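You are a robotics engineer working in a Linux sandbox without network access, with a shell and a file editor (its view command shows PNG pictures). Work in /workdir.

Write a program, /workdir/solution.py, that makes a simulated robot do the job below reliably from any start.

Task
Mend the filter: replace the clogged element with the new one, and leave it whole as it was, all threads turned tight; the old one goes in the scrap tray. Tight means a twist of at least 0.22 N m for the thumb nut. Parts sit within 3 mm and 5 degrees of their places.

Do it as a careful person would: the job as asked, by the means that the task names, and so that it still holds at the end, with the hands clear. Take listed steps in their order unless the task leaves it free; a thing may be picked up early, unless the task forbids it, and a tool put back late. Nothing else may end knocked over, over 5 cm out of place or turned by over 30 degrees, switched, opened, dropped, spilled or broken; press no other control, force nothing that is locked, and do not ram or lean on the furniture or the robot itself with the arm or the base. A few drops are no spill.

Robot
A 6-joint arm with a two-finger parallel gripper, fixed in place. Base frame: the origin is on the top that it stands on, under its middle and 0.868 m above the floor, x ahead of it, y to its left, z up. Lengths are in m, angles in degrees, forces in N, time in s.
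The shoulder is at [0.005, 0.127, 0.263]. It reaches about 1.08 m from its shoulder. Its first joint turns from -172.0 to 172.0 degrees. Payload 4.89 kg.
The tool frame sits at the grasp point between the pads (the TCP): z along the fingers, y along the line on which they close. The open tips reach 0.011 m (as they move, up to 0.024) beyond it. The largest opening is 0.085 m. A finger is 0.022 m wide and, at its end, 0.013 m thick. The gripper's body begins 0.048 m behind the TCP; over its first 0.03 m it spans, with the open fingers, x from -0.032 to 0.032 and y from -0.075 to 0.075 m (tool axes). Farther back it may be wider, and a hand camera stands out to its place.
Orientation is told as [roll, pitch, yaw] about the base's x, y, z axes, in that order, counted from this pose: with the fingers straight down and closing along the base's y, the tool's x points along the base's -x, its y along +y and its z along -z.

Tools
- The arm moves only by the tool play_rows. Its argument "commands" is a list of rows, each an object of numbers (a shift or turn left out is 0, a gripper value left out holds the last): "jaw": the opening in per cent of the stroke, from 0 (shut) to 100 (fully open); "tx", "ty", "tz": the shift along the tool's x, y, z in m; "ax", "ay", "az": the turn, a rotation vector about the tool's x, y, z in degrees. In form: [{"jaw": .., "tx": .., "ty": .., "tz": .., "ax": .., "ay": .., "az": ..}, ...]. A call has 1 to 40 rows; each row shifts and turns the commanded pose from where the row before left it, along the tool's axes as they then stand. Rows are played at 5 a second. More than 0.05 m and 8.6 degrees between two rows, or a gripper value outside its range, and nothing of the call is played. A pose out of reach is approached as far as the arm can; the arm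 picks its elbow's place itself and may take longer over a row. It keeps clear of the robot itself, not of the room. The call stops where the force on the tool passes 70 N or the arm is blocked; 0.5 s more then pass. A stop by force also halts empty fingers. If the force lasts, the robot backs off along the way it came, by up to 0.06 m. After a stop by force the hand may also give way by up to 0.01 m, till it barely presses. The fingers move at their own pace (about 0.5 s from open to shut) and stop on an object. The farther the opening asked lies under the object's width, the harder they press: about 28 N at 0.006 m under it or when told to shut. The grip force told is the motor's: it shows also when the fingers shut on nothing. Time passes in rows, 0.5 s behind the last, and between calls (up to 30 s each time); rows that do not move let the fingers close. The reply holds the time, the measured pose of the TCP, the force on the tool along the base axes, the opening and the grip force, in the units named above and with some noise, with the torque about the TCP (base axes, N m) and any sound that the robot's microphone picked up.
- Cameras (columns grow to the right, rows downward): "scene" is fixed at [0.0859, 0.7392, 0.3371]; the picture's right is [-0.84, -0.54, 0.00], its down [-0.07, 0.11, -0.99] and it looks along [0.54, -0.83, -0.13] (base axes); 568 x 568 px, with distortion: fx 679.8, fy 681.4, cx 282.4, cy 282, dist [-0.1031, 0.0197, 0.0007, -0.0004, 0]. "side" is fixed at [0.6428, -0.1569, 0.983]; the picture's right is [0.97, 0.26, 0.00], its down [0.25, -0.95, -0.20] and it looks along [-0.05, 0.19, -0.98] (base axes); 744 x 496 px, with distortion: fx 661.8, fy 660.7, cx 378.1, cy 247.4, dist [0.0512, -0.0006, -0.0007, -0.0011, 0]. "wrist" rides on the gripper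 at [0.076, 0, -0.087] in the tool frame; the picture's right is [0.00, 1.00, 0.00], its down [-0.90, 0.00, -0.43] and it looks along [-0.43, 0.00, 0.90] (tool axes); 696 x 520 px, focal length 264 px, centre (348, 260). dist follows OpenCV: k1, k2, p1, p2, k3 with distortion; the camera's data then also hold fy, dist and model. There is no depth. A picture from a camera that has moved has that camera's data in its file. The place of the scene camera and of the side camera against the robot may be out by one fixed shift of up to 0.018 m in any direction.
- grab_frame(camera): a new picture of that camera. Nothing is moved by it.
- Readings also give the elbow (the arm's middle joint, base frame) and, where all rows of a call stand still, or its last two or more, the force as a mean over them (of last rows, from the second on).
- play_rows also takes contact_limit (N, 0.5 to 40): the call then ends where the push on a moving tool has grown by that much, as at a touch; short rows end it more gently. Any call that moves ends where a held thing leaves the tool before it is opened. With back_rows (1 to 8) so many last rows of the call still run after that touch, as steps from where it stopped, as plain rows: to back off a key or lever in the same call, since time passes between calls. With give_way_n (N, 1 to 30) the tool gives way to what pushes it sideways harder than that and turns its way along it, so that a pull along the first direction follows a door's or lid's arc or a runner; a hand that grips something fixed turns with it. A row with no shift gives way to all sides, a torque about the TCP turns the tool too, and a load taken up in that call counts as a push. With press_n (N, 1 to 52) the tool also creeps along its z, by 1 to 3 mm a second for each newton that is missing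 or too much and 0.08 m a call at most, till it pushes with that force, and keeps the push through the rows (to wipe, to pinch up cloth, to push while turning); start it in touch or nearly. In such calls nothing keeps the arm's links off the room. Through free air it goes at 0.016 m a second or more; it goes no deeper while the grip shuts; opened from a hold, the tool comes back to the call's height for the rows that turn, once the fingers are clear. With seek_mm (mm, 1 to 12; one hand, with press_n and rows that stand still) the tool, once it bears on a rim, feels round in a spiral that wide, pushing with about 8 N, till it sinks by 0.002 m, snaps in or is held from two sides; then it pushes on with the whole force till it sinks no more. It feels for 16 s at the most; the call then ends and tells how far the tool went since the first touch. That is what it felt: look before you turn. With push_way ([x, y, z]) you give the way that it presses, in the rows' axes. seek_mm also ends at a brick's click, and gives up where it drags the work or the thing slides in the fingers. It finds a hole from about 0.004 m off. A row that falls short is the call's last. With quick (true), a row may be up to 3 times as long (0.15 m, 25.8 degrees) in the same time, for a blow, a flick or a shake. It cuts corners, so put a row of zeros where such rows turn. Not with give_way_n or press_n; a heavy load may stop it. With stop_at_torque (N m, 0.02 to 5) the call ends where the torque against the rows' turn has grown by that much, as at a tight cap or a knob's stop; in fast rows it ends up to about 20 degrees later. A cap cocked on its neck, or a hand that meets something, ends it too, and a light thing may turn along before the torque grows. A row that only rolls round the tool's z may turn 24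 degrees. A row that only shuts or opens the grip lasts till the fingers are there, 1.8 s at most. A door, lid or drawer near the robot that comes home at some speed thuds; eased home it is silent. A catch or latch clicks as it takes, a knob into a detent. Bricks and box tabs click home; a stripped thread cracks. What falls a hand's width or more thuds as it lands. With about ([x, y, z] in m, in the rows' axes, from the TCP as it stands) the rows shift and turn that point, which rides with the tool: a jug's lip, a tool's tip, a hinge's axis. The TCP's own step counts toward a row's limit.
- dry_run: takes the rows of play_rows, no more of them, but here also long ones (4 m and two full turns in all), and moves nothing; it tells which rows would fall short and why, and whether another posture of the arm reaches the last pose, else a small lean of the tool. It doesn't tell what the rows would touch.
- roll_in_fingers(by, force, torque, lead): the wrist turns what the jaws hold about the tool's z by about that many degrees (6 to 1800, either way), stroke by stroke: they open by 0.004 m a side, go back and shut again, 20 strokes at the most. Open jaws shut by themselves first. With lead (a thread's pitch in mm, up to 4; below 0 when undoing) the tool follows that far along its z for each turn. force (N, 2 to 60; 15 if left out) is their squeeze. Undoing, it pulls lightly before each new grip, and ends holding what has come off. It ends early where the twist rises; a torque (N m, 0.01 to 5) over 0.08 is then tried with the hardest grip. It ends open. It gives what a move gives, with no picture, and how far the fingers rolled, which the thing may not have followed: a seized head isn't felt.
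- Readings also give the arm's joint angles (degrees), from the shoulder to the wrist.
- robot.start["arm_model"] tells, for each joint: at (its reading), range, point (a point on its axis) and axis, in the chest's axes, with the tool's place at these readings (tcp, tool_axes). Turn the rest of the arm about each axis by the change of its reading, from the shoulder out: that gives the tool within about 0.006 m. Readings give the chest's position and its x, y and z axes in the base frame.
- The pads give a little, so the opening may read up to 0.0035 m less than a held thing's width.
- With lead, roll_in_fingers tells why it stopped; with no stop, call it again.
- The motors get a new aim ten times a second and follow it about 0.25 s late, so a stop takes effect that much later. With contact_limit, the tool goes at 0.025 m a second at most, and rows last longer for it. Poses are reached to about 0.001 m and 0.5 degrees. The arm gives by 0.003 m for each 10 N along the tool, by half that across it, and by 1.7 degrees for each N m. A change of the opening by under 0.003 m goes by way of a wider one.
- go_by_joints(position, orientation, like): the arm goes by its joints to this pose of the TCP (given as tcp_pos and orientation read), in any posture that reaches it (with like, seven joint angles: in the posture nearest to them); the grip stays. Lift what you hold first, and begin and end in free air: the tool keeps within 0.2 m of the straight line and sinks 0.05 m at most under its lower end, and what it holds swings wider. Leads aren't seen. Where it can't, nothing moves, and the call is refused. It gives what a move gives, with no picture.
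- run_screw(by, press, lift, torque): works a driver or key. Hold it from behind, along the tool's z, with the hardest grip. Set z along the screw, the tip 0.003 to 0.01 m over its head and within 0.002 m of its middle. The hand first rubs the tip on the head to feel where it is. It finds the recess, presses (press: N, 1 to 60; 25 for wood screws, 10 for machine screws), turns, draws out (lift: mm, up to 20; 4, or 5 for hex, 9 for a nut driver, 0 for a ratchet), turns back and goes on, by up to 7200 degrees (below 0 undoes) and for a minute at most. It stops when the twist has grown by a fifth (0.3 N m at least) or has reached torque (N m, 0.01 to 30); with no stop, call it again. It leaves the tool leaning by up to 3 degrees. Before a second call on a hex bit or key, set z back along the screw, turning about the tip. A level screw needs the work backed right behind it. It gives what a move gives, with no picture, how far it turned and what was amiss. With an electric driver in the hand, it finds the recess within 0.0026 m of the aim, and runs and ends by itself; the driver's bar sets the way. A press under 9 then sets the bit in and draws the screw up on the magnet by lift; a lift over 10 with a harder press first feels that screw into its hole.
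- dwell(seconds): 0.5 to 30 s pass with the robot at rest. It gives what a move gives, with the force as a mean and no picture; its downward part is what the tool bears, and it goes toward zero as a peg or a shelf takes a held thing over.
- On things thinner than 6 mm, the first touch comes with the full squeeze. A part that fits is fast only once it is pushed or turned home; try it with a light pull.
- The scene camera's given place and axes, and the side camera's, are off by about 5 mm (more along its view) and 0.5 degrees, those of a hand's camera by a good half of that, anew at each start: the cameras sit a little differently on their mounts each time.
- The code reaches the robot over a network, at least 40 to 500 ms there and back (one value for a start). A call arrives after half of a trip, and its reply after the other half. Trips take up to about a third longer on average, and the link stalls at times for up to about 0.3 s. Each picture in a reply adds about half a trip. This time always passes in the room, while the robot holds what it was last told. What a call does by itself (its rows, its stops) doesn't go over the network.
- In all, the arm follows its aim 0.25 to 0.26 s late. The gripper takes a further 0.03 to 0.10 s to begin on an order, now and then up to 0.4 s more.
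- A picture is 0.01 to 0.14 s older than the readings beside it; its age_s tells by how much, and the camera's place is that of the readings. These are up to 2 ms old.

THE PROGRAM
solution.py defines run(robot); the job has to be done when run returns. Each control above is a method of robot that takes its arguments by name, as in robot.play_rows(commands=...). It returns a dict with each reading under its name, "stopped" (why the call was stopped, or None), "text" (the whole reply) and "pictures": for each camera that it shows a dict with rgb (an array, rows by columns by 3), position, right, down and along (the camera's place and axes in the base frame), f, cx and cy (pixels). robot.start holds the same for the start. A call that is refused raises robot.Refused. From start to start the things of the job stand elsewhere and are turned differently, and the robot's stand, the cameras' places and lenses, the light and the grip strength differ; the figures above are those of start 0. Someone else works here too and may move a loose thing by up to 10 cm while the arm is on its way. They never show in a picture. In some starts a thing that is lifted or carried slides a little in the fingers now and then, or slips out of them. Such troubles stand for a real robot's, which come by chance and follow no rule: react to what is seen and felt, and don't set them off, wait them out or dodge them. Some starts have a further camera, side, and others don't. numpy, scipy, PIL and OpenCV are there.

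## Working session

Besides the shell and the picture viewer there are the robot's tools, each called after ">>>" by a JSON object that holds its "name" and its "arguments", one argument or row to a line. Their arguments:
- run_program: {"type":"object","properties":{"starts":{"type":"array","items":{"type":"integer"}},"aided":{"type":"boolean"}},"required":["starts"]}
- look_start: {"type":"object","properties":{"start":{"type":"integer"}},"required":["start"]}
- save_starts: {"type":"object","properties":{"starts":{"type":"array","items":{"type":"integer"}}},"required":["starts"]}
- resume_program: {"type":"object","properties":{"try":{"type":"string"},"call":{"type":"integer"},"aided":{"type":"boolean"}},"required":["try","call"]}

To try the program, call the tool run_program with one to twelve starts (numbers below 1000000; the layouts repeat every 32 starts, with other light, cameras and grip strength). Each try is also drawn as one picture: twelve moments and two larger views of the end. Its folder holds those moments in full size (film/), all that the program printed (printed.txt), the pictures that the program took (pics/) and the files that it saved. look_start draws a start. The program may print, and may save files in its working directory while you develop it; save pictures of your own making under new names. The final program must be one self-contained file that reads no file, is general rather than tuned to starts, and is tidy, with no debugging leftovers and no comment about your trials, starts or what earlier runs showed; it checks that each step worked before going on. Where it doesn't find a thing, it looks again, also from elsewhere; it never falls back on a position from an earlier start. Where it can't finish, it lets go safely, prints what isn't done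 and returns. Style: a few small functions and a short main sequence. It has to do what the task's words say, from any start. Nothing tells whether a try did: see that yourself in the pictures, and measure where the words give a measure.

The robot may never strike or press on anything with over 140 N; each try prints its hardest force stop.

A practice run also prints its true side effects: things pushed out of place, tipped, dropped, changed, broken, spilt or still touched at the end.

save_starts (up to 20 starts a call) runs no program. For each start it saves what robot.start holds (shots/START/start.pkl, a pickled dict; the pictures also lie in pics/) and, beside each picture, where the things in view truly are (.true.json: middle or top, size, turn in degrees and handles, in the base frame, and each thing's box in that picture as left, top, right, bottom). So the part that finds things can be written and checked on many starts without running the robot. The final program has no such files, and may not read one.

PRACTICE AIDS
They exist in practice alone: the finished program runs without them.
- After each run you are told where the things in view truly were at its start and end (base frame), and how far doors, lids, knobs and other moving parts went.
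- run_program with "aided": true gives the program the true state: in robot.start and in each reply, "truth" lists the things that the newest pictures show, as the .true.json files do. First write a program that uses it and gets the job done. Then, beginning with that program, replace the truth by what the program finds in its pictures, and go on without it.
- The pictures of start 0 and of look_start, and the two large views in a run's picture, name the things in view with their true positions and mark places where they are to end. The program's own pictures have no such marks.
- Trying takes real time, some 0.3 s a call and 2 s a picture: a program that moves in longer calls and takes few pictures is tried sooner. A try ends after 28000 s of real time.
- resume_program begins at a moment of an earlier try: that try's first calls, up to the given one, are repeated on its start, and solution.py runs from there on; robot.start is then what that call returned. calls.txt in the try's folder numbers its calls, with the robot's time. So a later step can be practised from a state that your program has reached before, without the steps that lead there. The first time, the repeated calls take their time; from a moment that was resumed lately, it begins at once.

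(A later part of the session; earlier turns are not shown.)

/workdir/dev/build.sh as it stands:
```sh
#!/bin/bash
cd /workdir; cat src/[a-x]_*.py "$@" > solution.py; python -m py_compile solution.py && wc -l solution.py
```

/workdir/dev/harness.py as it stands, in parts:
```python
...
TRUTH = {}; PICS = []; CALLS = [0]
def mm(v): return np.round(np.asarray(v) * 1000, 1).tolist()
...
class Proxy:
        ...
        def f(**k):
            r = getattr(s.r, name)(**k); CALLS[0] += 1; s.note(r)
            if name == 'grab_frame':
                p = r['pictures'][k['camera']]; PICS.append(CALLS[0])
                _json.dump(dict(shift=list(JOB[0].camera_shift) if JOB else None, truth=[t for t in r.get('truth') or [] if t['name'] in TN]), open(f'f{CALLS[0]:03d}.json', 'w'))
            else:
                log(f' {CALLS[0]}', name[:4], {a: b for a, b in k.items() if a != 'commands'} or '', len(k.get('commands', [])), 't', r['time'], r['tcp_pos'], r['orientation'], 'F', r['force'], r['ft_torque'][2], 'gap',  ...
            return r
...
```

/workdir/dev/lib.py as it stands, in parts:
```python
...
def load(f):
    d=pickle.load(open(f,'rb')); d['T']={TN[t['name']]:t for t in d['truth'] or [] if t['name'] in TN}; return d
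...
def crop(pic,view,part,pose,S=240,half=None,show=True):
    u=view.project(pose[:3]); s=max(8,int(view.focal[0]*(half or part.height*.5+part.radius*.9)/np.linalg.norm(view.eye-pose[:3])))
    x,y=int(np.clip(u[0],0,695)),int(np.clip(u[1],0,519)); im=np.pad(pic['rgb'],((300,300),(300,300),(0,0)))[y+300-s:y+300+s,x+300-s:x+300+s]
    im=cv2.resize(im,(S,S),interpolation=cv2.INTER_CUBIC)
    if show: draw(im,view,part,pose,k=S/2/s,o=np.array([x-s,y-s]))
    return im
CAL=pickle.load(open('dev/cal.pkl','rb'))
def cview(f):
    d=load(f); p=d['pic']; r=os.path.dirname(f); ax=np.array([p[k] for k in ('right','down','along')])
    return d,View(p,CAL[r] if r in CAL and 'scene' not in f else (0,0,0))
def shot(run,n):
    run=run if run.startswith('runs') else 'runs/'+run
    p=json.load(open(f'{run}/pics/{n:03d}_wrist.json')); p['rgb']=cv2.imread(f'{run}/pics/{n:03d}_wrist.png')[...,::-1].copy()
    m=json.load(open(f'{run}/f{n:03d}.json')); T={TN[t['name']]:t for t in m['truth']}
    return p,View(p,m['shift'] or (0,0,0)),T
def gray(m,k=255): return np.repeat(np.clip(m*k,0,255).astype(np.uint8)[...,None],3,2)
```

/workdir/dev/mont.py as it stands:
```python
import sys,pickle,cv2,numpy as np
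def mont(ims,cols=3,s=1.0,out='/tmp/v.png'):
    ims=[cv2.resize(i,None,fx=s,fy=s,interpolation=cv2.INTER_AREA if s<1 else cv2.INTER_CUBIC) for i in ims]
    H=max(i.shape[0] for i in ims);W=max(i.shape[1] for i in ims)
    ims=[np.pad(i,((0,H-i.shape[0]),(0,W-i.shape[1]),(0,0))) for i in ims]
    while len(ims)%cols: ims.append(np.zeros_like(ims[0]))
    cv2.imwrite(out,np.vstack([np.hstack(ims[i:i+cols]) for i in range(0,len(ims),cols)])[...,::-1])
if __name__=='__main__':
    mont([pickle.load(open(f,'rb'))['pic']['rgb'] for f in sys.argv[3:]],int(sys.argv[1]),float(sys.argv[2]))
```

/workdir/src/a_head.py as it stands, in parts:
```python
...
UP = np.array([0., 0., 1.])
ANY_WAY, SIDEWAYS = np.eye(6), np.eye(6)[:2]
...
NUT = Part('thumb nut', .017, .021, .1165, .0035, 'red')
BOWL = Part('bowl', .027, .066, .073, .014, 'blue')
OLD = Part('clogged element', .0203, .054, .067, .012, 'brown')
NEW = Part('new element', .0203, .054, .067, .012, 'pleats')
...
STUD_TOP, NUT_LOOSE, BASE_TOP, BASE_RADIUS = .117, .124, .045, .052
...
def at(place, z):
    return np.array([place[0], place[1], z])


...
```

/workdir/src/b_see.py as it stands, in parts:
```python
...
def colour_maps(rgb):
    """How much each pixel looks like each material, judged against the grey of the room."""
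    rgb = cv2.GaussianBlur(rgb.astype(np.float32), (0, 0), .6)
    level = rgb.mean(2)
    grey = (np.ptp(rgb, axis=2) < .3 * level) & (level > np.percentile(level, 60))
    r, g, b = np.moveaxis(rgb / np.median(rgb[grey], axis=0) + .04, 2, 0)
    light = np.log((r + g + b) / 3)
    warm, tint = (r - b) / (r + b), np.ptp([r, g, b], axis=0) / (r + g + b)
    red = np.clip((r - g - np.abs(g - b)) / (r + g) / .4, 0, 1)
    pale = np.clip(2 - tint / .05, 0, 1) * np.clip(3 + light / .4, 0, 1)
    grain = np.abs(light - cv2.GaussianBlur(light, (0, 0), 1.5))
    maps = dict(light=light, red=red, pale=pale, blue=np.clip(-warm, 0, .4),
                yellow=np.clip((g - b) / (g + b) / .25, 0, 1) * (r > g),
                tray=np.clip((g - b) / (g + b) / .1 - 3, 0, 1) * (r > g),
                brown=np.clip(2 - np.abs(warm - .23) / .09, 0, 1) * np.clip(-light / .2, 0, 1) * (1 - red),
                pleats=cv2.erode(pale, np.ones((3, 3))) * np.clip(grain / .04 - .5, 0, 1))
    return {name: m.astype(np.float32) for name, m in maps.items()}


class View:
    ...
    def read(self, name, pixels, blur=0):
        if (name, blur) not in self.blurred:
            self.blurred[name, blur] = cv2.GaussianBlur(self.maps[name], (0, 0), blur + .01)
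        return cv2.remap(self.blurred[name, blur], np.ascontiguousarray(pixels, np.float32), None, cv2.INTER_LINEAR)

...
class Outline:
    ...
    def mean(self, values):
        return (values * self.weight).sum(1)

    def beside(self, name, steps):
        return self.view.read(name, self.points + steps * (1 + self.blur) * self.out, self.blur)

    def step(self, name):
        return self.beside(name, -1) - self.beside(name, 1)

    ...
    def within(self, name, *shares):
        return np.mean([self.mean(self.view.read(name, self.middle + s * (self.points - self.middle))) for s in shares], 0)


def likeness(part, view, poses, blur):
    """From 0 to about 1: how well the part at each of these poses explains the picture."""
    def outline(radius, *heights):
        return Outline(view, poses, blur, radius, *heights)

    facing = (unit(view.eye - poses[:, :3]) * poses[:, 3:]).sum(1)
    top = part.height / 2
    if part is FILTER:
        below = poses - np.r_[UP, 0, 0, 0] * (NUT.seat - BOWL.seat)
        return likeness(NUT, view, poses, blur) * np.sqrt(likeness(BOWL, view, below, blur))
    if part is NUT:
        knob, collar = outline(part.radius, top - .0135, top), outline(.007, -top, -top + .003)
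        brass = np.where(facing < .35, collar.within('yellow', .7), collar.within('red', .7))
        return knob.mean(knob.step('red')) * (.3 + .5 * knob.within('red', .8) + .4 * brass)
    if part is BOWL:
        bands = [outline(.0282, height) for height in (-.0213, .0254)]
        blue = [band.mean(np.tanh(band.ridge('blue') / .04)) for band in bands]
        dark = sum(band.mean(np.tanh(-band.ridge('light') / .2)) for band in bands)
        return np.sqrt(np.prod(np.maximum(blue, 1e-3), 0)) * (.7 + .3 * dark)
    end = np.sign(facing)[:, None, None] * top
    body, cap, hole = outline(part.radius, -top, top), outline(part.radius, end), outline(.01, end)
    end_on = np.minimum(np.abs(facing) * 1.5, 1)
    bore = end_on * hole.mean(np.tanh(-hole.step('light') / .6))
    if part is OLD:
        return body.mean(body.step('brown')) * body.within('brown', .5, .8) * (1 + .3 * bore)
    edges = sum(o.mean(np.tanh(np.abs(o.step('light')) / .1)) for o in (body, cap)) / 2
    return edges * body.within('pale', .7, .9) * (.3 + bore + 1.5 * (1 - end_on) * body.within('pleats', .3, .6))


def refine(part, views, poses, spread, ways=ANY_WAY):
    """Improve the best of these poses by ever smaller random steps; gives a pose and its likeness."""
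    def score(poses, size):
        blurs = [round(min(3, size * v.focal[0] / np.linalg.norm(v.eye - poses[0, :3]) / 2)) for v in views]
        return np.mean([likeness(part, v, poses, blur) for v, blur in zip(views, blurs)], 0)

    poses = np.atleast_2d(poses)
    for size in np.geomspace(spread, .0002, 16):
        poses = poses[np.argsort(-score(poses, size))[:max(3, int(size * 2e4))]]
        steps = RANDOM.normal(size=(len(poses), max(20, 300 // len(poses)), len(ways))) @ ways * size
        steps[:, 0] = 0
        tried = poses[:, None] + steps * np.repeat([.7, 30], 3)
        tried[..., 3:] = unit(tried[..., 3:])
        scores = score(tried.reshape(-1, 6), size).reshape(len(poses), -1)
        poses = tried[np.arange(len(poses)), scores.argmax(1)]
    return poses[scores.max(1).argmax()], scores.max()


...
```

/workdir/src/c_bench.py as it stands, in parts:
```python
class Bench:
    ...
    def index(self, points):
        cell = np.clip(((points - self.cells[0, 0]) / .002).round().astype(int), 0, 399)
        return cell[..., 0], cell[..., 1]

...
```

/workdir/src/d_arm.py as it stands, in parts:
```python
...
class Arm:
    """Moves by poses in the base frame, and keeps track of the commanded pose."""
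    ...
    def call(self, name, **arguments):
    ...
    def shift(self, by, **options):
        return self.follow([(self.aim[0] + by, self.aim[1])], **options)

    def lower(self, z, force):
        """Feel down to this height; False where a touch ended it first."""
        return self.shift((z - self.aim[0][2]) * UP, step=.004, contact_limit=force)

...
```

View /tmp/v.png

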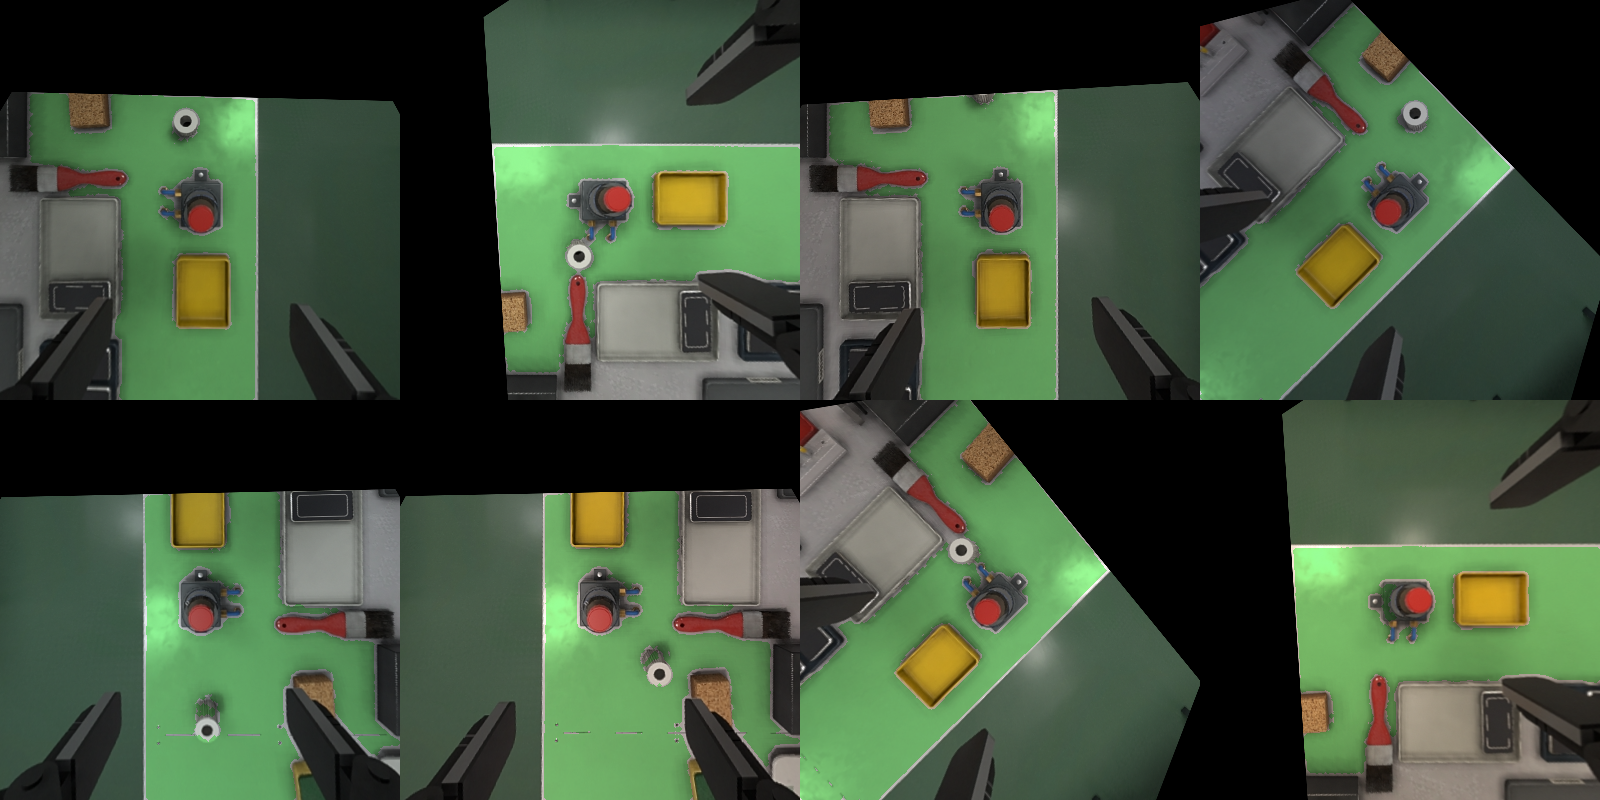

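```bash
cd /workdir; ls runs/011_start47/pics | head -12 | tr '\n' ' '; sed -i 's#pics/{n:03d}#pics/{n+1:03d}#g' dev/lib.py; rm /tmp/v.png; python - <<'E'
exec(open('/workdir/dev/lib.py').read())
ims=[]
for r,n,part in (('011_start47',30,NUT),('011_start0',143,NUT),('011_start47',39,NUT),('011_start47',43,BOWL),('011_start0',129,BOWL),('011_start0',78,OLD)):
    p,v,T=shot(r,n); c=np.r_[T[part]['centre'],UP]
    ims.append((crop(p,v,part,c,260,show=False),crop(dict(rgb=gray(v.maps[part.colour],1000 if part is BOWL else 255)),v,part,c,260)))
mont([i[0] for i in ims]+[i[1] for i in ims],6)
E
```

```text
000_scene.json 000_scene.png 000_side.json 000_side.png 000_wrist.json 000_wrist.png 004_wrist.json 004_wrist.png 008_wrist.json 008_wrist.png 011_wrist.json 011_wrist.png Traceback (most recent call last):
  File "<stdin>", line 4, in <module>
  File "<string>", line 25, in shot
FileNotFoundError: [Errno 2] No such file or directory: 'runs/011_start47/pics/031_wrist.json'
```

View /tmp/v.png

```text
The path /tmp/v.png does not exist. Please provide a valid path.
```

```bash
cd /workdir; ls runs/011_start47/pics | grep png | tr '\n' ' '; ls runs/011_start47 | grep '^f[0-9]' | tr '\n' ' '; sed -n 18,34p runs/011_start47/calls.txt; sed -n 20,42p runs/011_start47/log.txt | cut -c1-230
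```

```text
000_scene.png 000_side.png 000_wrist.png 004_wrist.png 008_wrist.png 011_wrist.png 013_wrist.png 016_wrist.png 018_wrist.png 021_wrist.png 024_wrist.png 026_wrist.png 041_wrist.png 051_wrist.png 053_wrist.png 056_wrist.png 058_wrist.png 060_wrist.png 062_wrist.png 065_wrist.png 067_wrist.png 069_wrist.png 071_wrist.png 074_wrist.png 076_wrist.png 078_wrist.png 080_wrist.png 083_wrist.png 085_wrist.png 087_wrist.png 089_wrist.png 092_wrist.png 094_wrist.png 096_wrist.png 098_wrist.png 101_wrist.png 103_wrist.png 105_wrist.png 107_wrist.png f003.json f006.json f008.json f010.json f012.json f014.json f016.json f018.json f020.json f030.json f039.json f041.json f043.json f045.json f047.json f049.json f051.json f053.json f055.json f057.json f059.json f061.json f063.json f065.json f067.json f069.json f071.json f073.json f075.json f077.json f079.json f081.json f083.json f085.json f087.json f089.json 18 47.7 s grab_frame
19 51.5 s play_rows
20 51.9 s grab_frame
21 55.8 s play_rows
22 58.0 s play_rows
23 59.1 s play_rows
24 61.6 s play_rows
25 125.3 s roll_in_fingers
26 198.0 s roll_in_fingers
27 243.5 s roll_in_fingers
28 244.7 s play_rows
29 250.4 s play_rows
30 250.8 s grab_frame
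31 252.2 s play_rows
32 254.6 s play_rows
33 255.7 s play_rows
34 257.3 s play_rows
SURVEY ([0.801, 0.014, 0.0], 'shift', [-0.1, 1.5, -4.1], 'err [0.5, -0.9, 0.5] tilt 0/0')
 17 play  7 t 47.4 [0.7653, -0.0071, 0.2386] [0.2, -0.2, 30.5] F [-0.9, 0.1, -0.3] -0.01 gap 0.0853 j [-11.7, 32.3, -42.1]   
 19 play  13 t 51.5 [0.7758, 0.043, 0.2295] [-0.3, -0.1, -49.7] F [0.0, 0.4, -0.6] 0.0 gap 0.0853 j [-7.2, 34.3, 42.4]   
SPOT thumb nut [18, 20] [0.801, 0.015, 0.114, 0.0, 0.0, 1.0] 0.53 err [0.7, -0.1, -1.7] tilt 0/0 2s
 21 play  2 t 55.8 [0.7757, 0.0433, 0.2293] [-0.1, -0.1, -49.6] F [-0.8, -0.2, 0.3] 0.01 gap 0.0557 j [-7.2, 34.3, 42.3]   
 22 play  6 t 58.0 [0.8022, 0.0156, 0.158] [0.3, -0.2, -14.7] F [-0.5, -0.4, 0.5] 0.0 gap 0.0557 j [-9.2, 41.4, 5.5]   
 23 play  1 t 59.1 [0.801, 0.0161, 0.1577] [0.0, -0.2, -15.0] F [0.3, -0.8, -0.1] 0.0 gap 0.0557 j [-9.2, 41.3, 5.6]   
 24 play {'contact_limit': 5} 7 t 61.6 [0.8009, 0.0162, 0.1338] [0.0, -0.1, -15.0] F [-0.3, -1.0, 0.2] -0.03 gap 0.0557 j [-9.3, 43.1, 5.6]   
 25 roll {'by': -1800, 'lead': np.float64(-1.25), 'force': 25} 0 t 125.3 [0.8011, 0.014, 0.1377] [0.1, -0.4, 144.8] F [-0.2, -0.7, -0.8] -0.01 gap 0.0514 j [-9.3, 42.9, -154.1]  -880.0 
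 26 roll {'by': -1800, 'lead': np.float64(-1.25), 'force': 25} 0 t 198.0 [0.8008, 0.014, 0.1418] [0.5, 0.2, 145.3] F [0.2, 0.0, 0.4] 0.0 gap 0.0514 j [-9.1, 42.5, -154.4]  -900.0 
 27 roll {'by': -1800, 'lead': np.float64(-1.25), 'force': 25} 0 t 243.5 [0.8007, 0.0153, 0.1503] [0.4, 0.5, 145.2] F [-0.2, 0.4, -0.3] 0.0 gap 0.0348 j [-9.1, 41.9, -154.3]  -540.0 it has come off its thread and is still held
 28 play  2 t 244.7 [0.8007, 0.0153, 0.1503] [0.4, 0.5, 145.2] F [-0.1, -1.1, -0.7] 0.01 gap 0.0348 j [-9.1, 41.9, -154.3]   
PICK ('thumb nut', 'hold', [-0.0, -0.0, 0.02, 0.0, 0.0, -1.0], 'err [0.7, 0.2, 1.8] tilt 1/1')
 29 play  24 t 250.4 [0.8968, 0.0627, 0.0488] [-0.2, 0.0, -14.9] F [-0.2, 0.4, 0.7] -0.01 gap 0.0348 j [-4.9, 62.0, 10.1]   
FIT check_hold thumb nut [30] [3.0, -0.8, -6.0] 0.27 err [2.9, -0.2, -3.7] tilt 0/0
 31 play  1 t 252.2 [0.8964, 0.061, 0.052] [-0.2, 0.0, -14.8] F [0.4, 0.9, 0.5] -0.02 gap 0.0348 j [-4.9, 61.9, 9.9]   
 32 play {'contact_limit': 4} 7 t 254.6 [0.8971, 0.0604, 0.0332] [-0.2, 0.0, -14.8] F [-0.2, -0.5, 0.2] 0.02 gap 0.0348 j [-4.9, 63.4, 9.9]   stopped in row 7: the force on the tool changed by as much as was asked; the commanded p
 33 play  1 t 255.7 [0.896, 0.0642, 0.0341] [-0.2, 0.0, -14.8] F [0.4, 0.6, 0.3] -0.04 gap 0.0348 j [-4.8, 63.0, 10.1]   
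 34 play {'contact_limit': 4} 4 t 257.3 [0.8949, 0.0631, 0.0307] [-0.2, 0.0, -14.8] F [-0.4, -0.5, 1.4] -0.04 gap 0.0348 j [-4.8, 63.1, 10.0]   stopped in row 3: the force on the tool changed by as much as was asked; the commanded
 35 play  2 t 258.8 [0.8949, 0.0631, 0.0306] [-0.2, 0.0, -14.8] F [0.3, 0.1, -0.1] 0.0 gap 0.0563 j [-4.8, 63.1, 10.0]   
 36 play  4 t 260.5 [0.8961, 0.0623, 0.1516] [-0.2, 0.0, -14.8] F [0.2, -0.6, 0.2] -0.03 gap 0.0563 j [-4.9, 55.6, 10.0]   
PUT [0.897, 0.062, 0.01, 0.0, 0.0, 1.0]
 37 play  2 t 262.0 [0.8962, 0.0623, 0.1514] [-0.2, 0.0, -14.8] F [0.2, -0.5, 0.1] 0.02 gap 0.0853 j [-4.9, 55.6, 10.0]   
```

```bash
cd /workdir; python - <<'E'
s=open('dev/lib.py').read()
s=s.replace("    p=json.load(open(f'{run}/pics/{n+1:03d}_wrist.json')); p['rgb']=cv2.imread(f'{run}/pics/{n+1:03d}_wrist.png')[...,::-1].copy()","    k=sorted(glob.glob(run+'/f[0-9]*.json')).index(f'{run}/f{n:03d}.json'); f=sorted(glob.glob(run+'/pics/*_wrist.png'),key=lambda f:int(os.path.basename(f).split('_')[0]))[k+1]\n    p=json.load(open(f[:-3]+'json')); p['rgb']=cv2.imread(f)[...,::-1].copy()")
open('dev/lib.py','w').write(s)
E
python - <<'E'
exec(open('/workdir/dev/lib.py').read())
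ims=[]
for r,n,part in (('011_start47',30,NUT),('011_start0',143,NUT),('011_start47',39,NUT),('011_start47',43,BOWL),('011_start0',129,BOWL),('011_start0',78,OLD)):
    p,v,T=shot(r,n); c=np.r_[T[part]['centre'],UP]
    ims.append((crop(p,v,part,c,260,show=False),crop(dict(rgb=gray(v.maps[part.colour],1000 if part is BOWL else 255)),v,part,c,260)))
mont([i[0] for i in ims]+[i[1] for i in ims],6)
E
grep -E '^ (9[4-9]|11[7-9]|12[0-6]|14[4-9]|15[6-9]|16[0-2]) ' runs/011_start0/log.txt | cut -c1-170
```

```text
 94 play  1 t 348.1 [0.699, -0.0158, 0.1813] [0.0, 0.0, -15.1] F [-0.1, -0.7, 0.6] -0.01 gap 0.0416 j [-13.4, 27.9, 1.7]   
 95 play {'contact_limit': 4} 26 t 353.9 [0.6998, -0.016, 0.0892] [0.0, 0.0, -15.1] F [-0.1, -0.9, 0.4] 0.0 gap 0.0416 j [-13.4, 35.8, 1.7]   stopped in row 26: the force
 96 play  1 t 354.7 [0.7003, -0.0154, 0.0893] [-0.2, 0.6, -15.2] F [-4.4, -1.3, -1.3] 0.0 gap 0.0416 j [-13.3, 35.8, 1.8]   
 97 play {'contact_limit': 4} 4 t 355.8 [0.7006, -0.0138, 0.0884] [-0.3, 0.6, -15.1] F [-3.9, -0.2, 1.9] 0.02 gap 0.0416 j [-13.3, 36.0, 1.8]   stopped in row 3: the forc
 98 play  2 t 357.0 [0.7021, -0.0146, 0.0885] [0.2, 0.2, -15.1] F [-0.8, 0.4, 0.4] -0.02 gap 0.0627 j [-13.4, 36.0, 1.8]   
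 99 play  2 t 358.0 [0.7007, -0.0139, 0.1495] [0.2, 0.1, -15.2] F [0.3, 0.4, -0.4] -0.01 gap 0.0627 j [-13.3, 30.5, 1.8]   
 117 play  1 t 387.7 [0.6979, -0.0152, 0.1913] [0.2, -0.1, -15.2] F [-0.3, -0.3, -0.4] -0.02 gap 0.0555 j [-13.6, 26.8, 1.7]   
 118 play {'contact_limit': 4} 25 t 392.7 [0.6979, -0.0141, 0.1145] [0.2, -0.3, -15.1] F [0.5, 0.8, 1.0] 0.0 gap 0.0555 j [-13.5, 33.1, 1.7]   stopped in row 22: the forc
 119 play  1 t 393.5 [0.6973, -0.0148, 0.1152] [0.2, -0.2, -15.1] F [0.6, 0.2, -0.5] 0.01 gap 0.0555 j [-13.5, 32.9, 1.7]   
 120 play {'contact_limit': 4} 7 t 394.7 [0.6993, -0.0148, 0.113] [0.2, -0.2, -15.1] F [0.3, -0.7, 0.7] 0.0 gap 0.0555 j [-13.5, 33.3, 1.7]   stopped in row 3: the force 
 121 play  1 t 395.5 [0.6963, -0.0153, 0.1165] [0.2, -0.2, -15.1] F [-1.1, -0.2, -1.0] -0.02 gap 0.0555 j [-13.5, 32.8, 1.7]   
 122 play {'contact_limit': 4} 6 t 396.6 [0.6972, -0.0138, 0.1143] [0.2, -0.2, -15.1] F [-0.4, 0.5, -0.2] -0.02 gap 0.0555 j [-13.5, 32.9, 1.7]   stopped in row 2: the fo
 123 play  1 t 397.4 [0.6987, -0.017, 0.1171] [0.2, -0.2, -15.1] F [-0.3, 0.2, -0.5] -0.01 gap 0.0555 j [-13.7, 32.8, 1.6]   
 124 play {'contact_limit': 4} 7 t 398.7 [0.6994, -0.016, 0.1134] [0.2, -0.2, -15.1] F [-0.1, 0.2, 0.3] -0.02 gap 0.0555 j [-13.6, 33.3, 1.6]   stopped in row 3: the forc
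 125 play  2 t 399.9 [0.6981, -0.0164, 0.1132] [0.2, -0.2, -15.1] F [-0.2, -0.1, 0.1] -0.01 gap 0.0766 j [-13.6, 33.2, 1.6]   
 126 play  2 t 400.9 [0.6981, -0.0165, 0.1514] [0.2, -0.3, -15.1] F [0.4, -0.3, -0.1] 0.0 gap 0.0766 j [-13.6, 30.1, 1.6]   
 144 play  1 t 430.6 [0.7, -0.0146, 0.1589] [-0.1, 0.1, -15.0] F [0.0, -0.3, 0.3] 0.02 gap 0.0353 j [-13.4, 29.5, 1.5]   
 145 play {'contact_limit': 4} 6 t 432.3 [0.6997, -0.0164, 0.1464] [-0.1, 0.1, -15.0] F [0.2, 0.1, 0.0] 0.01 gap 0.0353 j [-13.4, 30.6, 1.5]   stopped in row 5: the force
 146 play  1 t 433.1 [0.6996, -0.0131, 0.1477] [-0.1, 0.1, -15.0] F [-0.4, 0.8, 0.9] 0.03 gap 0.0353 j [-13.3, 30.5, 1.7]   
 147 play {'contact_limit': 4} 4 t 434.6 [0.7004, -0.0144, 0.1416] [-0.2, -0.3, -15.0] F [2.3, -2.3, 0.9] 0.02 gap 0.0353 j [-13.3, 31.1, 1.7]   stopped in row 4: the for
 148 play  2 t 435.8 [0.7003, -0.0151, 0.1411] [0.0, 0.2, -14.9] F [1.0, -0.1, 0.1] 0.04 gap 0.0567 j [-13.4, 31.2, 1.6]   
 149 play  1 t 436.6 [0.6998, -0.0138, 0.1607] [0.0, 0.2, -14.9] F [-1.1, -0.5, 0.0] 0.01 gap 0.0567 j [-13.4, 29.5, 1.6]   
 156 play  7 t 448.8 [0.7006, -0.0143, 0.1687] [0.2, 0.0, -13.6] F [-0.8, 0.1, -0.3] 0.01 gap 0.0563 j [-13.6, 28.9, 0.0]   
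 157 play {'contact_limit': 5} 7 t 450.8 [0.7002, -0.0153, 0.1411] [0.3, 0.1, -13.4] F [-0.2, 0.2, 0.4] -0.01 gap 0.0563 j [-13.6, 31.1, -0.1]   
 158 roll {'by': 1800, 'lead': np.float64(1.25), 'force': 20, 'torque': 0.33} 0 t 513.9 [0.7003, -0.0155, 0.139] [0.8, -0.8, -164.6] F [0.3, 0.1, -0.3] -0.03 gap 0.0515 j
 159 roll {'by': 1800, 'lead': np.float64(1.25), 'force': 20, 'torque': 0.33} 0 t 576.9 [0.7009, -0.0163, 0.138] [0.6, -0.7, -165.2] F [0.9, -0.7, -0.3] 0.0 gap 0.0516 j 
 160 roll {'by': 1800, 'lead': np.float64(1.25), 'force': 20, 'torque': 0.33} 0 t 609.7 [0.7004, -0.0155, 0.1396] [-0.6, 1.4, 28.8] F [0.1, 0.4, -0.1] -0.02 gap 0.05 j [-
 161 play  2 t 611.0 [0.7003, -0.0154, 0.1396] [-0.6, 1.4, 28.8] F [0.9, -0.2, 0.0] 0.01 gap 0.0698 j [-12.9, 31.6, -41.7]   
 162 play  1 t 611.8 [0.6995, -0.015, 0.1599] [-0.7, 1.2, 28.8] F [0.2, 0.4, -0.5] -0.03 gap 0.0698 j [-13.0, 29.8, -41.8]   
```

View /tmp/v.png

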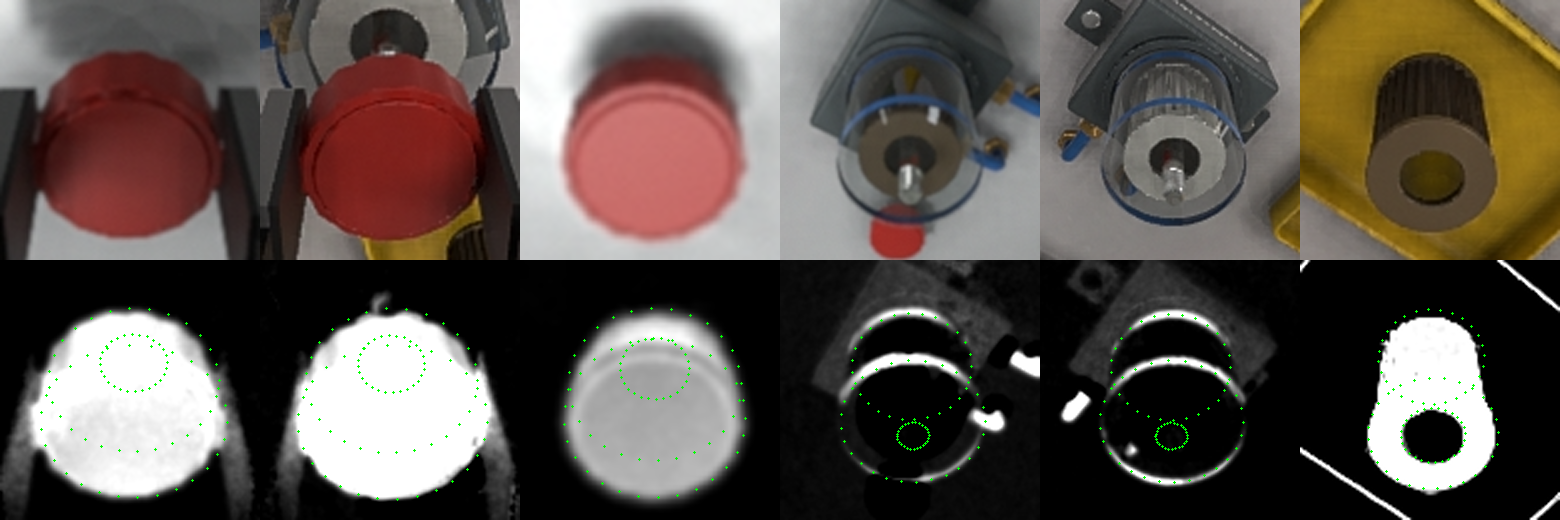

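```bash
cd /workdir; cat > dev/x1.py <<'E'

def run(robot):
    P = Proxy(robot); a = Arm(P); c = np.array([.7, -.015, 0])
    part = {41: NEW, 42: NEW, 55: BOWL, 56: BOWL, 35: NUT}[round(a.gap * 1000)]
    seat = NUT_LOOSE if part is NUT else part.seat
    def pos(): return np.array(TRUTH[part]['centre'])
    up = {NEW: .014, BOWL: .022, NUT: .008}[part]
    a.shift(at(c - pos(), 0)); a.lower(a.tcp[2] + seat + up - pos()[2], 4)
    for mode in ('press', 'seek', 'give'):
        for off in ((.0015, 0), (0, -.0015), (-.003, 0), (0, .003)):
            a.shift((seat + up - pos()[2]) * UP, step=.005)
            a.shift(at(c + np.r_[off, 0] - pos(), 0))
            a.lower(a.tcp[2] + seat - pos()[2] - .006, 3); p1 = pos()
            k = dict(press=dict(press_n=10), seek=dict(press_n=8, seek_mm=4), give=dict(press_n=8, give_way_n=2))[mode]
            st = a.call('play_rows', commands=[{}] * 8, **k); a.aim = a.tcp, a.axes
            print(part.name, mode, 'touch', mm(p1 - c - seat * UP), '->', mm(pos() - c - seat * UP), 'tilt', TRUTH[part]['tilt'], a.reply['orientation'][:2], a.reply['force'], a.reply['time'], st[:60])
E
dev/build.sh dev/harness.py dev/x1.py
```

```text
789 solution.py
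```

>>> {"name": "resume_program", "arguments": {
  "try": "runs/011_start0",
  "call": 116,
  "aided": true
}}

```text
start 0: the program ran to its end; ended at 473 s after 51 calls; force stops 0; side effects: filter bowl is still touched; picture: runs/012_start0/film.png
truly, at the start (base frame, m): element middle [0.543, 0.017, 0.027], turned 57.0 degrees; filter bowl middle [0.7, -0.015, 0.073], turned 180.0 degrees; thumb nut middle [0.7, -0.015, 0.116], turned 180.0 degrees; clogged element middle [0.7, -0.015, 0.067], turned 180.0 degrees; scrap tray top [0.87, -0.01, 0.004], turned 180.0 degrees
truly, at the end (base frame, m): element middle [0.699, -0.015, 0.067], turned 72.0 degrees; filter bowl middle [0.7, -0.014, 0.084], turned -180.0 degrees; thumb nut middle [0.595, -0.054, 0.011], turned 178.0 degrees; clogged element middle [0.865, -0.007, 0.031], turned 180.0 degrees; scrap tray top [0.87, -0.01, 0.004], turned 180.0 degrees; scrap tray middle [0.87, -0.01, 0.011], turned 180.0 degrees; outfeed tray middle [0.81, -0.25, 0.007], turned 180.0 degrees; top tool cabinet drawer middle [0.715, -0.042, -0.169], slid to 0.0 (shut 0.0, open 0.375); chip brush middle [0.655, -0.275, 0.008], turned -90.0 degrees; sanding block middle [0.5, -0.23, 0.015], turned -176.0 degrees; engraved plate middle [0.885, -0.25, 0.008], turned -179.0 degrees; second tool cabinet drawer middle [0.715, -0.042, -0.268], slid to 0.0 (shut 0.0, open 0.375); black plate middle [1.016, -0.25, 0.008], turned -180.0 degrees; sponge middle [0.34, -0.23, 0.016]
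truly, parts that move: top tool cabinet drawer slides from 0 (shut) to 375 (open) mm: 0 at the start, 0 to 0 on the way, 0 at the end; second tool cabinet drawer slides from 0 (shut) to 375 (open) mm: 0 at the start, 0 to 0 on the way, 0 at the end; gauge lift lever turns from 0 (shut) to 50 (open) degrees: -0 at the start, -0 to -0 on the way, -0 at the end; gauge plunger slides from 0 (shut) to 26 (open) mm: -0 at the start, -0 to -0 on the way, -0 at the end; third tool cabinet drawer slides from 0 (shut) to 375 (open) mm: 0 at the start, 0 to 0 on the way, 0 at the end; bench scale tare button slides from 0 (shut) to 2 (open) mm: -0 at the start, -0 to -0 on the way, -0 at the end
bowl press touch [1.0, 1.0, 15.0] -> [1.0, 0.0, 0.0] tilt 0 [0.5, 0.3] [-3.9, -2.4, 4.2] 398.6 
bowl press touch [0.0, -1.0, 15.0] -> [0.0, -1.0, 0.0] tilt 0 [0.6, 0.0] [0.5, 3.1, 8.8] 404.5 
bowl press touch [-1.0, 0.0, 15.0] -> [-1.0, 0.0, 3.0] tilt 0 [0.6, -0.1] [2.9, -1.1, 5.2] 410.3 
bowl press touch [1.0, 3.0, 17.0] -> [1.0, 1.0, 16.0] tilt 1 [0.0, -0.1] [-2.2, -5.0, 8.6] 415.8 
bowl seek touch [0.0, 1.0, 15.0] -> [-1.0, 0.0, 0.0] tilt 0 [0.3, -0.5] [0.6, 0.9, -0.1] 424.5 stopped in row 8: it sank and bears again, or is held from t
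bowl seek touch [0.0, -1.0, 16.0] -> [-1.0, -1.0, 0.0] tilt 0 [0.5, -1.4] [1.3, -0.1, -0.5] 434.7 stopped in row 8: it sank and bears again, or is held from t
bowl seek touch [-2.0, -1.0, 16.0] -> [0.0, 0.0, 0.0] tilt 0 [0.5, -1.1] [0.1, 0.4, 0.3] 442.0 stopped in row 8: it sank and bears again, or is held from t
bowl seek touch [0.0, 3.0, 17.0] -> [0.0, 0.0, 0.0] tilt 0 [0.5, -1.3] [0.0, 0.4, 0.8] 449.9 stopped in row 8: it sank and bears again, or is held from t
bowl give touch [1.0, -1.0, 16.0] -> [1.0, 0.0, 0.0] tilt 0 [0.4, -1.3] [-2.4, 0.8, 4.6] 455.8 
bowl give touch [0.0, -1.0, 15.0] -> [0.0, -1.0, 0.0] tilt 0 [0.5, -1.3] [0.8, 1.0, 1.9] 461.7 
bowl give touch [-3.0, 0.0, 17.0] -> [-1.0, 0.0, 16.0] tilt 0 [0.4, -1.6] [3.7, -0.3, 4.9] 467.5 
bowl give touch [0.0, 2.0, 17.0] -> [0.0, 1.0, 11.0] tilt 0 [0.4, -1.6] [0.5, -0.6, -0.8] 472.8
```

>>> {"name": "resume_program", "arguments": {
  "try": "runs/011_start0",
  "call": 143,
  "aided": true
}}

```text
start 0: the program crashed; ended at 430 s after 1 calls; force stops 0; side effects: none; picture: runs/013_start0/film.png
truly, at the start (base frame, m): element middle [0.543, 0.017, 0.027], turned 57.0 degrees; filter bowl middle [0.7, -0.015, 0.073], turned 180.0 degrees; thumb nut middle [0.7, -0.015, 0.116], turned 180.0 degrees; clogged element middle [0.7, -0.015, 0.067], turned 180.0 degrees; scrap tray top [0.87, -0.01, 0.004], turned 180.0 degrees
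truly, at the end (base frame, m): element middle [0.699, -0.015, 0.067], turned 72.0 degrees; filter bowl middle [0.699, -0.015, 0.073], turned 179.0 degrees; thumb nut middle [0.595, -0.053, 0.011], turned 178.0 degrees; clogged element middle [0.865, -0.007, 0.031], turned 180.0 degrees; scrap tray top [0.87, -0.01, 0.004], turned 180.0 degrees; sanding block middle [0.5, -0.23, 0.015], turned -176.0 degrees; chip brush middle [0.655, -0.275, 0.008], turned -90.0 degrees; top tool cabinet drawer middle [0.715, -0.042, -0.169], slid to 0.0 (shut 0.0, open 0.375); scrap tray middle [0.87, -0.01, 0.011], turned 180.0 degrees; outfeed tray middle [0.81, -0.25, 0.007], turned 180.0 degrees; sponge middle [0.34, -0.23, 0.016]; second tool cabinet drawer middle [0.715, -0.042, -0.268], slid to 0.0 (shut 0.0, open 0.375); engraved plate middle [0.885, -0.25, 0.008], turned -179.0 degrees; gauge plunger middle [0.54, -0.44, 0.069], slid to -0.0 (shut 0.0, open 0.026); gauge lift lever middle [0.492, -0.422, 0.148], turned to -0.0 degrees (shut 0.0, open 50.0); bit block middle [0.77, -0.46, 0.012], turned 180.0 degrees
truly, parts that move: top tool cabinet drawer slides from 0 (shut) to 375 (open) mm: 0 at the start, 0 to 0 on the way, 0 at the end; second tool cabinet drawer slides from 0 (shut) to 375 (open) mm: 0 at the start, 0 to 0 on the way, 0 at the end; gauge lift lever turns from 0 (shut) to 50 (open) degrees: -0 at the start, -0 to -0 on the way, -0 at the end; gauge plunger slides from 0 (shut) to 26 (open) mm: -0 at the start, -0 to -0 on the way, -0 at the end; bench scale tare button slides from 0 (shut) to 2 (open) mm: -0 at the start, -0 to -0 on the way, -0 at the end
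Traceback (most recent call last):
  File "solution.py", line 777, in run
    part = {41: NEW, 42: NEW, 55: BOWL, 56: BOWL, 35: NUT}[round(a.gap * 1000)]
           ~~~~~~~~~~~~~~~~~~~~~~~~~~~~~~~~~~~~~~~~~~~~~~~^^^^^^^^^^^^^^^^^^^^^
KeyError: 0
```

>>> {"name": "resume_program", "arguments": {
  "try": "runs/011_start0",
  "call": 93,
  "aided": true
}}

```text
start 0: the program ran to its end; ended at 441 s after 51 calls; force stops 0; side effects: filter new is still touched; picture: runs/014_start0/film.png
truly, at the start (base frame, m): element middle [0.543, 0.017, 0.027], turned 57.0 degrees; filter bowl middle [0.7, -0.015, 0.073], turned 180.0 degrees; thumb nut middle [0.7, -0.015, 0.116], turned 180.0 degrees; clogged element middle [0.7, -0.015, 0.067], turned 180.0 degrees; scrap tray top [0.87, -0.01, 0.004], turned 180.0 degrees
truly, at the end (base frame, m): element middle [0.7, -0.015, 0.067], turned 71.0 degrees; filter bowl middle [0.524, -0.071, 0.033], turned 165.0 degrees; thumb nut middle [0.595, -0.054, 0.011], turned 178.0 degrees; clogged element middle [0.865, -0.007, 0.031], turned 180.0 degrees; scrap tray top [0.87, -0.01, 0.004], turned 180.0 degrees; scrap tray middle [0.87, -0.01, 0.011], turned 180.0 degrees; top tool cabinet drawer middle [0.715, -0.042, -0.169], slid to 0.0 (shut 0.0, open 0.375); outfeed tray middle [0.81, -0.25, 0.007], turned 180.0 degrees; chip brush middle [0.655, -0.275, 0.008], turned -90.0 degrees; sanding block middle [0.5, -0.23, 0.015], turned -176.0 degrees; engraved plate middle [0.885, -0.25, 0.008], turned -179.0 degrees; second tool cabinet drawer middle [0.715, -0.042, -0.268], slid to 0.0 (shut 0.0, open 0.375); black plate middle [1.016, -0.25, 0.008], turned -180.0 degrees; sponge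 middle [0.34, -0.23, 0.016]
truly, parts that move: top tool cabinet drawer slides from 0 (shut) to 375 (open) mm: 0 at the start, 0 to 0 on the way, 0 at the end; second tool cabinet drawer slides from 0 (shut) to 375 (open) mm: 0 at the start, 0 to 0 on the way, 0 at the end; gauge lift lever turns from 0 (shut) to 50 (open) degrees: -0 at the start, -0 to -0 on the way, -0 at the end; gauge plunger slides from 0 (shut) to 26 (open) mm: -0 at the start, -0 to -0 on the way, -0 at the end; third tool cabinet drawer slides from 0 (shut) to 375 (open) mm: 0 at the start, 0 to 0 on the way, 0 at the end; bench scale tare button slides from 0 (shut) to 2 (open) mm: -0 at the start, -0 to -0 on the way, -0 at the end
new element press touch [2.0, 0.0, 9.0] -> [1.0, 0.0, 0.0] tilt 0 [0.0, 0.2] [-6.5, -1.0, 7.0] 359.3 
new element press touch [0.0, -1.0, 0.0] -> [0.0, -1.0, 0.0] tilt 0 [0.3, -0.1] [1.2, 2.9, 8.4] 365.2 
new element press touch [-2.0, 0.0, 9.0] -> [-1.0, 0.0, 0.0] tilt 1 [0.4, 0.1] [3.4, 2.1, 9.8] 370.6 
new element press touch [0.0, 2.0, 10.0] -> [0.0, 0.0, 0.0] tilt 0 [-0.1, 0.2] [-2.0, -5.7, 8.0] 375.9 
new element seek touch [1.0, 0.0, 9.0] -> [0.0, 0.0, 0.0] tilt 0 [0.1, 0.2] [0.3, 0.9, 0.5] 381.5 stopped in row 8: it sank and bears again, or is held from t
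new element seek touch [0.0, -1.0, 8.0] -> [1.0, 0.0, 0.0] tilt 1 [-0.6, 0.0] [-1.5, 0.4, 0.3] 390.8 stopped in row 8: it sank and bears again, or is held from t
new element seek touch [-2.0, 0.0, 10.0] -> [-1.0, 0.0, 0.0] tilt 0 [0.0, 1.3] [-0.5, 0.7, 9.4] 412.5 
new element seek touch [0.0, 2.0, 10.0] -> [0.0, 0.0, 0.0] tilt 0 [0.5, 1.1] [0.4, -0.8, 1.8] 418.5 stopped in row 8: it sank and bears again, or is held from t
new element give touch [1.0, 0.0, 9.0] -> [1.0, 0.0, 0.0] tilt 0 [0.4, 1.1] [-2.8, 1.9, 7.5] 424.1 
new element give touch [0.0, -1.0, 0.0] -> [0.0, -1.0, 0.0] tilt 0 [0.4, 1.0] [-1.6, 0.5, 7.5] 429.9 
new element give touch [-1.0, 0.0, 9.0] -> [-1.0, 0.0, 0.0] tilt 1 [0.4, 1.1] [2.7, -1.0, 7.1] 435.4 
new element give touch [0.0, 2.0, 11.0] -> [0.0, 0.0, 0.0] tilt 1 [-0.2, 0.8] [1.0, -2.5, 0.5] 440.8
```

```bash
cd /workdir; cat > dev/ed.py <<'E'
def sub(f,*pairs):
    f='/workdir/'+f; s=open(f).read()
    for a,b in zip(pairs[::2],pairs[1::2]):
        assert s.count(a)==1,(s.count(a),a)
        s=s.replace(a,b)
    open(f,'w').write(s)
def between(f,a,b,new):
    f='/workdir/'+f; s=open(f).read(); i=s.index(a); j=s.index(b,i) if b else len(s)
    open(f,'w').write(s[:i]+new+s[j:])
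E
python - <<'E'
import sys; sys.path.insert(0,'/workdir/dev'); from ed import *
sub('src/b_see.py',
"    red = np.clip((r - g - np.abs(g - b)) / (r + g) / .4, 0, 1)\n","    redness = np.maximum(r - g - np.abs(g - b), 0)\n    red = np.clip(redness / (r + g) / .2 - .4, 0, 1)\n",
"light=light, red=red,","light=light, red=red, redness=redness,",
"outline(part.radius, top - .0135, top), ","outline(part.radius, top - .013, top - .001), ",
"return knob.mean(knob.step('red')) * (.3 + .5 * knob.within('red', .8) + .4 * brass)",
"edge = knob.mean(np.tanh(knob.step('redness') / .3) * (1 - knob.beside('red', 2.5)))\n        return edge * (.2 + .5 * knob.within('red', .8) + .4 * brass)",
"blurs = [round(min(3, size * v.focal[0] / np.linalg.norm(v.eye - poses[0, :3]) / 2)) for v in views]",
"blurs = [round(min(3, max(size, FLOOR) * v.focal[0] / np.linalg.norm(v.eye - poses[0, :3]) / 2)) for v in views]",
"def refine(","FLOOR = .001\ndef refine(")
E
cat > dev/t7.py <<'E'
exec(open('/workdir/dev/lib.py').read())
D={}
for r in list(CAL):
    for pat,part,i in (('cal',NUT,1),('cal',NUT,3),('near_nut',NUT,-1),('held_nut',NUT,-1),('near_bowl',BOWL,0),('near_bowl',BOWL,-1),('held_bowl',BOWL,-1),('near_element',NEW,1),('held_element',NEW,1)):
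        fs=sorted(glob.glob(r+f'/s*{pat}.pkl'))
        if len(fs)<=i or not fs: continue
        d,v=cview(fs[i])
        if part not in d['T']: continue
        c=np.r_[d['T'][part]['centre'],UP]
        for FLOOR in (0,.001):
            p,s=refine(part,[v],c,.003,ANY_WAY[:3]); e=v.axes@(p-c)[:3]*1000
            D.setdefault((pat,i,FLOOR),[]).append(np.r_[e,s])
for k,R in D.items(): print(k,np.round(np.mean(R,0),2),np.round(np.std(R,0)[:3],1),'min',np.round(np.min(R,0)[3],2))
E
python dev/t7.py
```

```text
('cal', 1, 0) [ 0.02  0.41 -2.33  0.76] [0.4 0.6 0.6] min 0.7
('cal', 1, 0.001) [ 0.03  0.52 -1.68  0.92] [0.4 0.6 0.6] min 0.85
('cal', 3, 0) [ 0.31  0.69 -2.    0.75] [0.4 0.5 0.6] min 0.67
('cal', 3, 0.001) [ 0.31  0.79 -1.33  0.91] [0.4 0.5 0.6] min 0.85
('held_nut', -1, 0) [-0.13  0.68 -0.84  0.49] [0.9 0.6 0.9] min 0.4
('held_nut', -1, 0.001) [-0.13  0.7  -0.64  0.69] [0.9 0.7 0.8] min 0.59
('near_bowl', 0, 0) [ 0.35 -0.09 -1.33  0.39] [0.6 0.5 1.1] min 0.35
('near_bowl', 0, 0.001) [ 0.43 -0.64 -2.7   0.42] [0.6 0.5 1.4] min 0.35
('near_bowl', -1, 0) [-0.24 -0.06  0.19  0.78] [0.8 0.6 0.9] min 0.38
('near_bowl', -1, 0.001) [-0.23 -0.13  0.65  0.81] [0.9 0.7 1.4] min 0.45
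('held_bowl', -1, 0) [-0.32  0.48  0.6   0.84] [0.8 0.4 0.8] min 0.76
('held_bowl', -1, 0.001) [-0.4   0.51  0.5   0.87] [0.8 0.5 1. ] min 0.77
('near_element', 1, 0) [ 0.06  0.52 -0.43  0.82] [0.8 0.8 0.9] min 0.59
('near_element', 1, 0.001) [0.07 0.67 0.3  0.93] [0.8 0.8 2. ] min 0.73
('near_nut', -1, 0) [0.02 0.19 0.04 0.68] [0.8 0.6 1.1] min 0.52
('near_nut', -1, 0.001) [0.04 0.31 0.76 0.86] [0.8 0.6 1.2] min 0.73
('held_element', 1, 0) [ 0.16  0.67 -0.73  0.82] [0.8 1.2 1.7] min 0.68
('held_element', 1, 0.001) [ 0.18  0.69 -0.66  0.93] [1.  1.4 1.9] min 0.84
```

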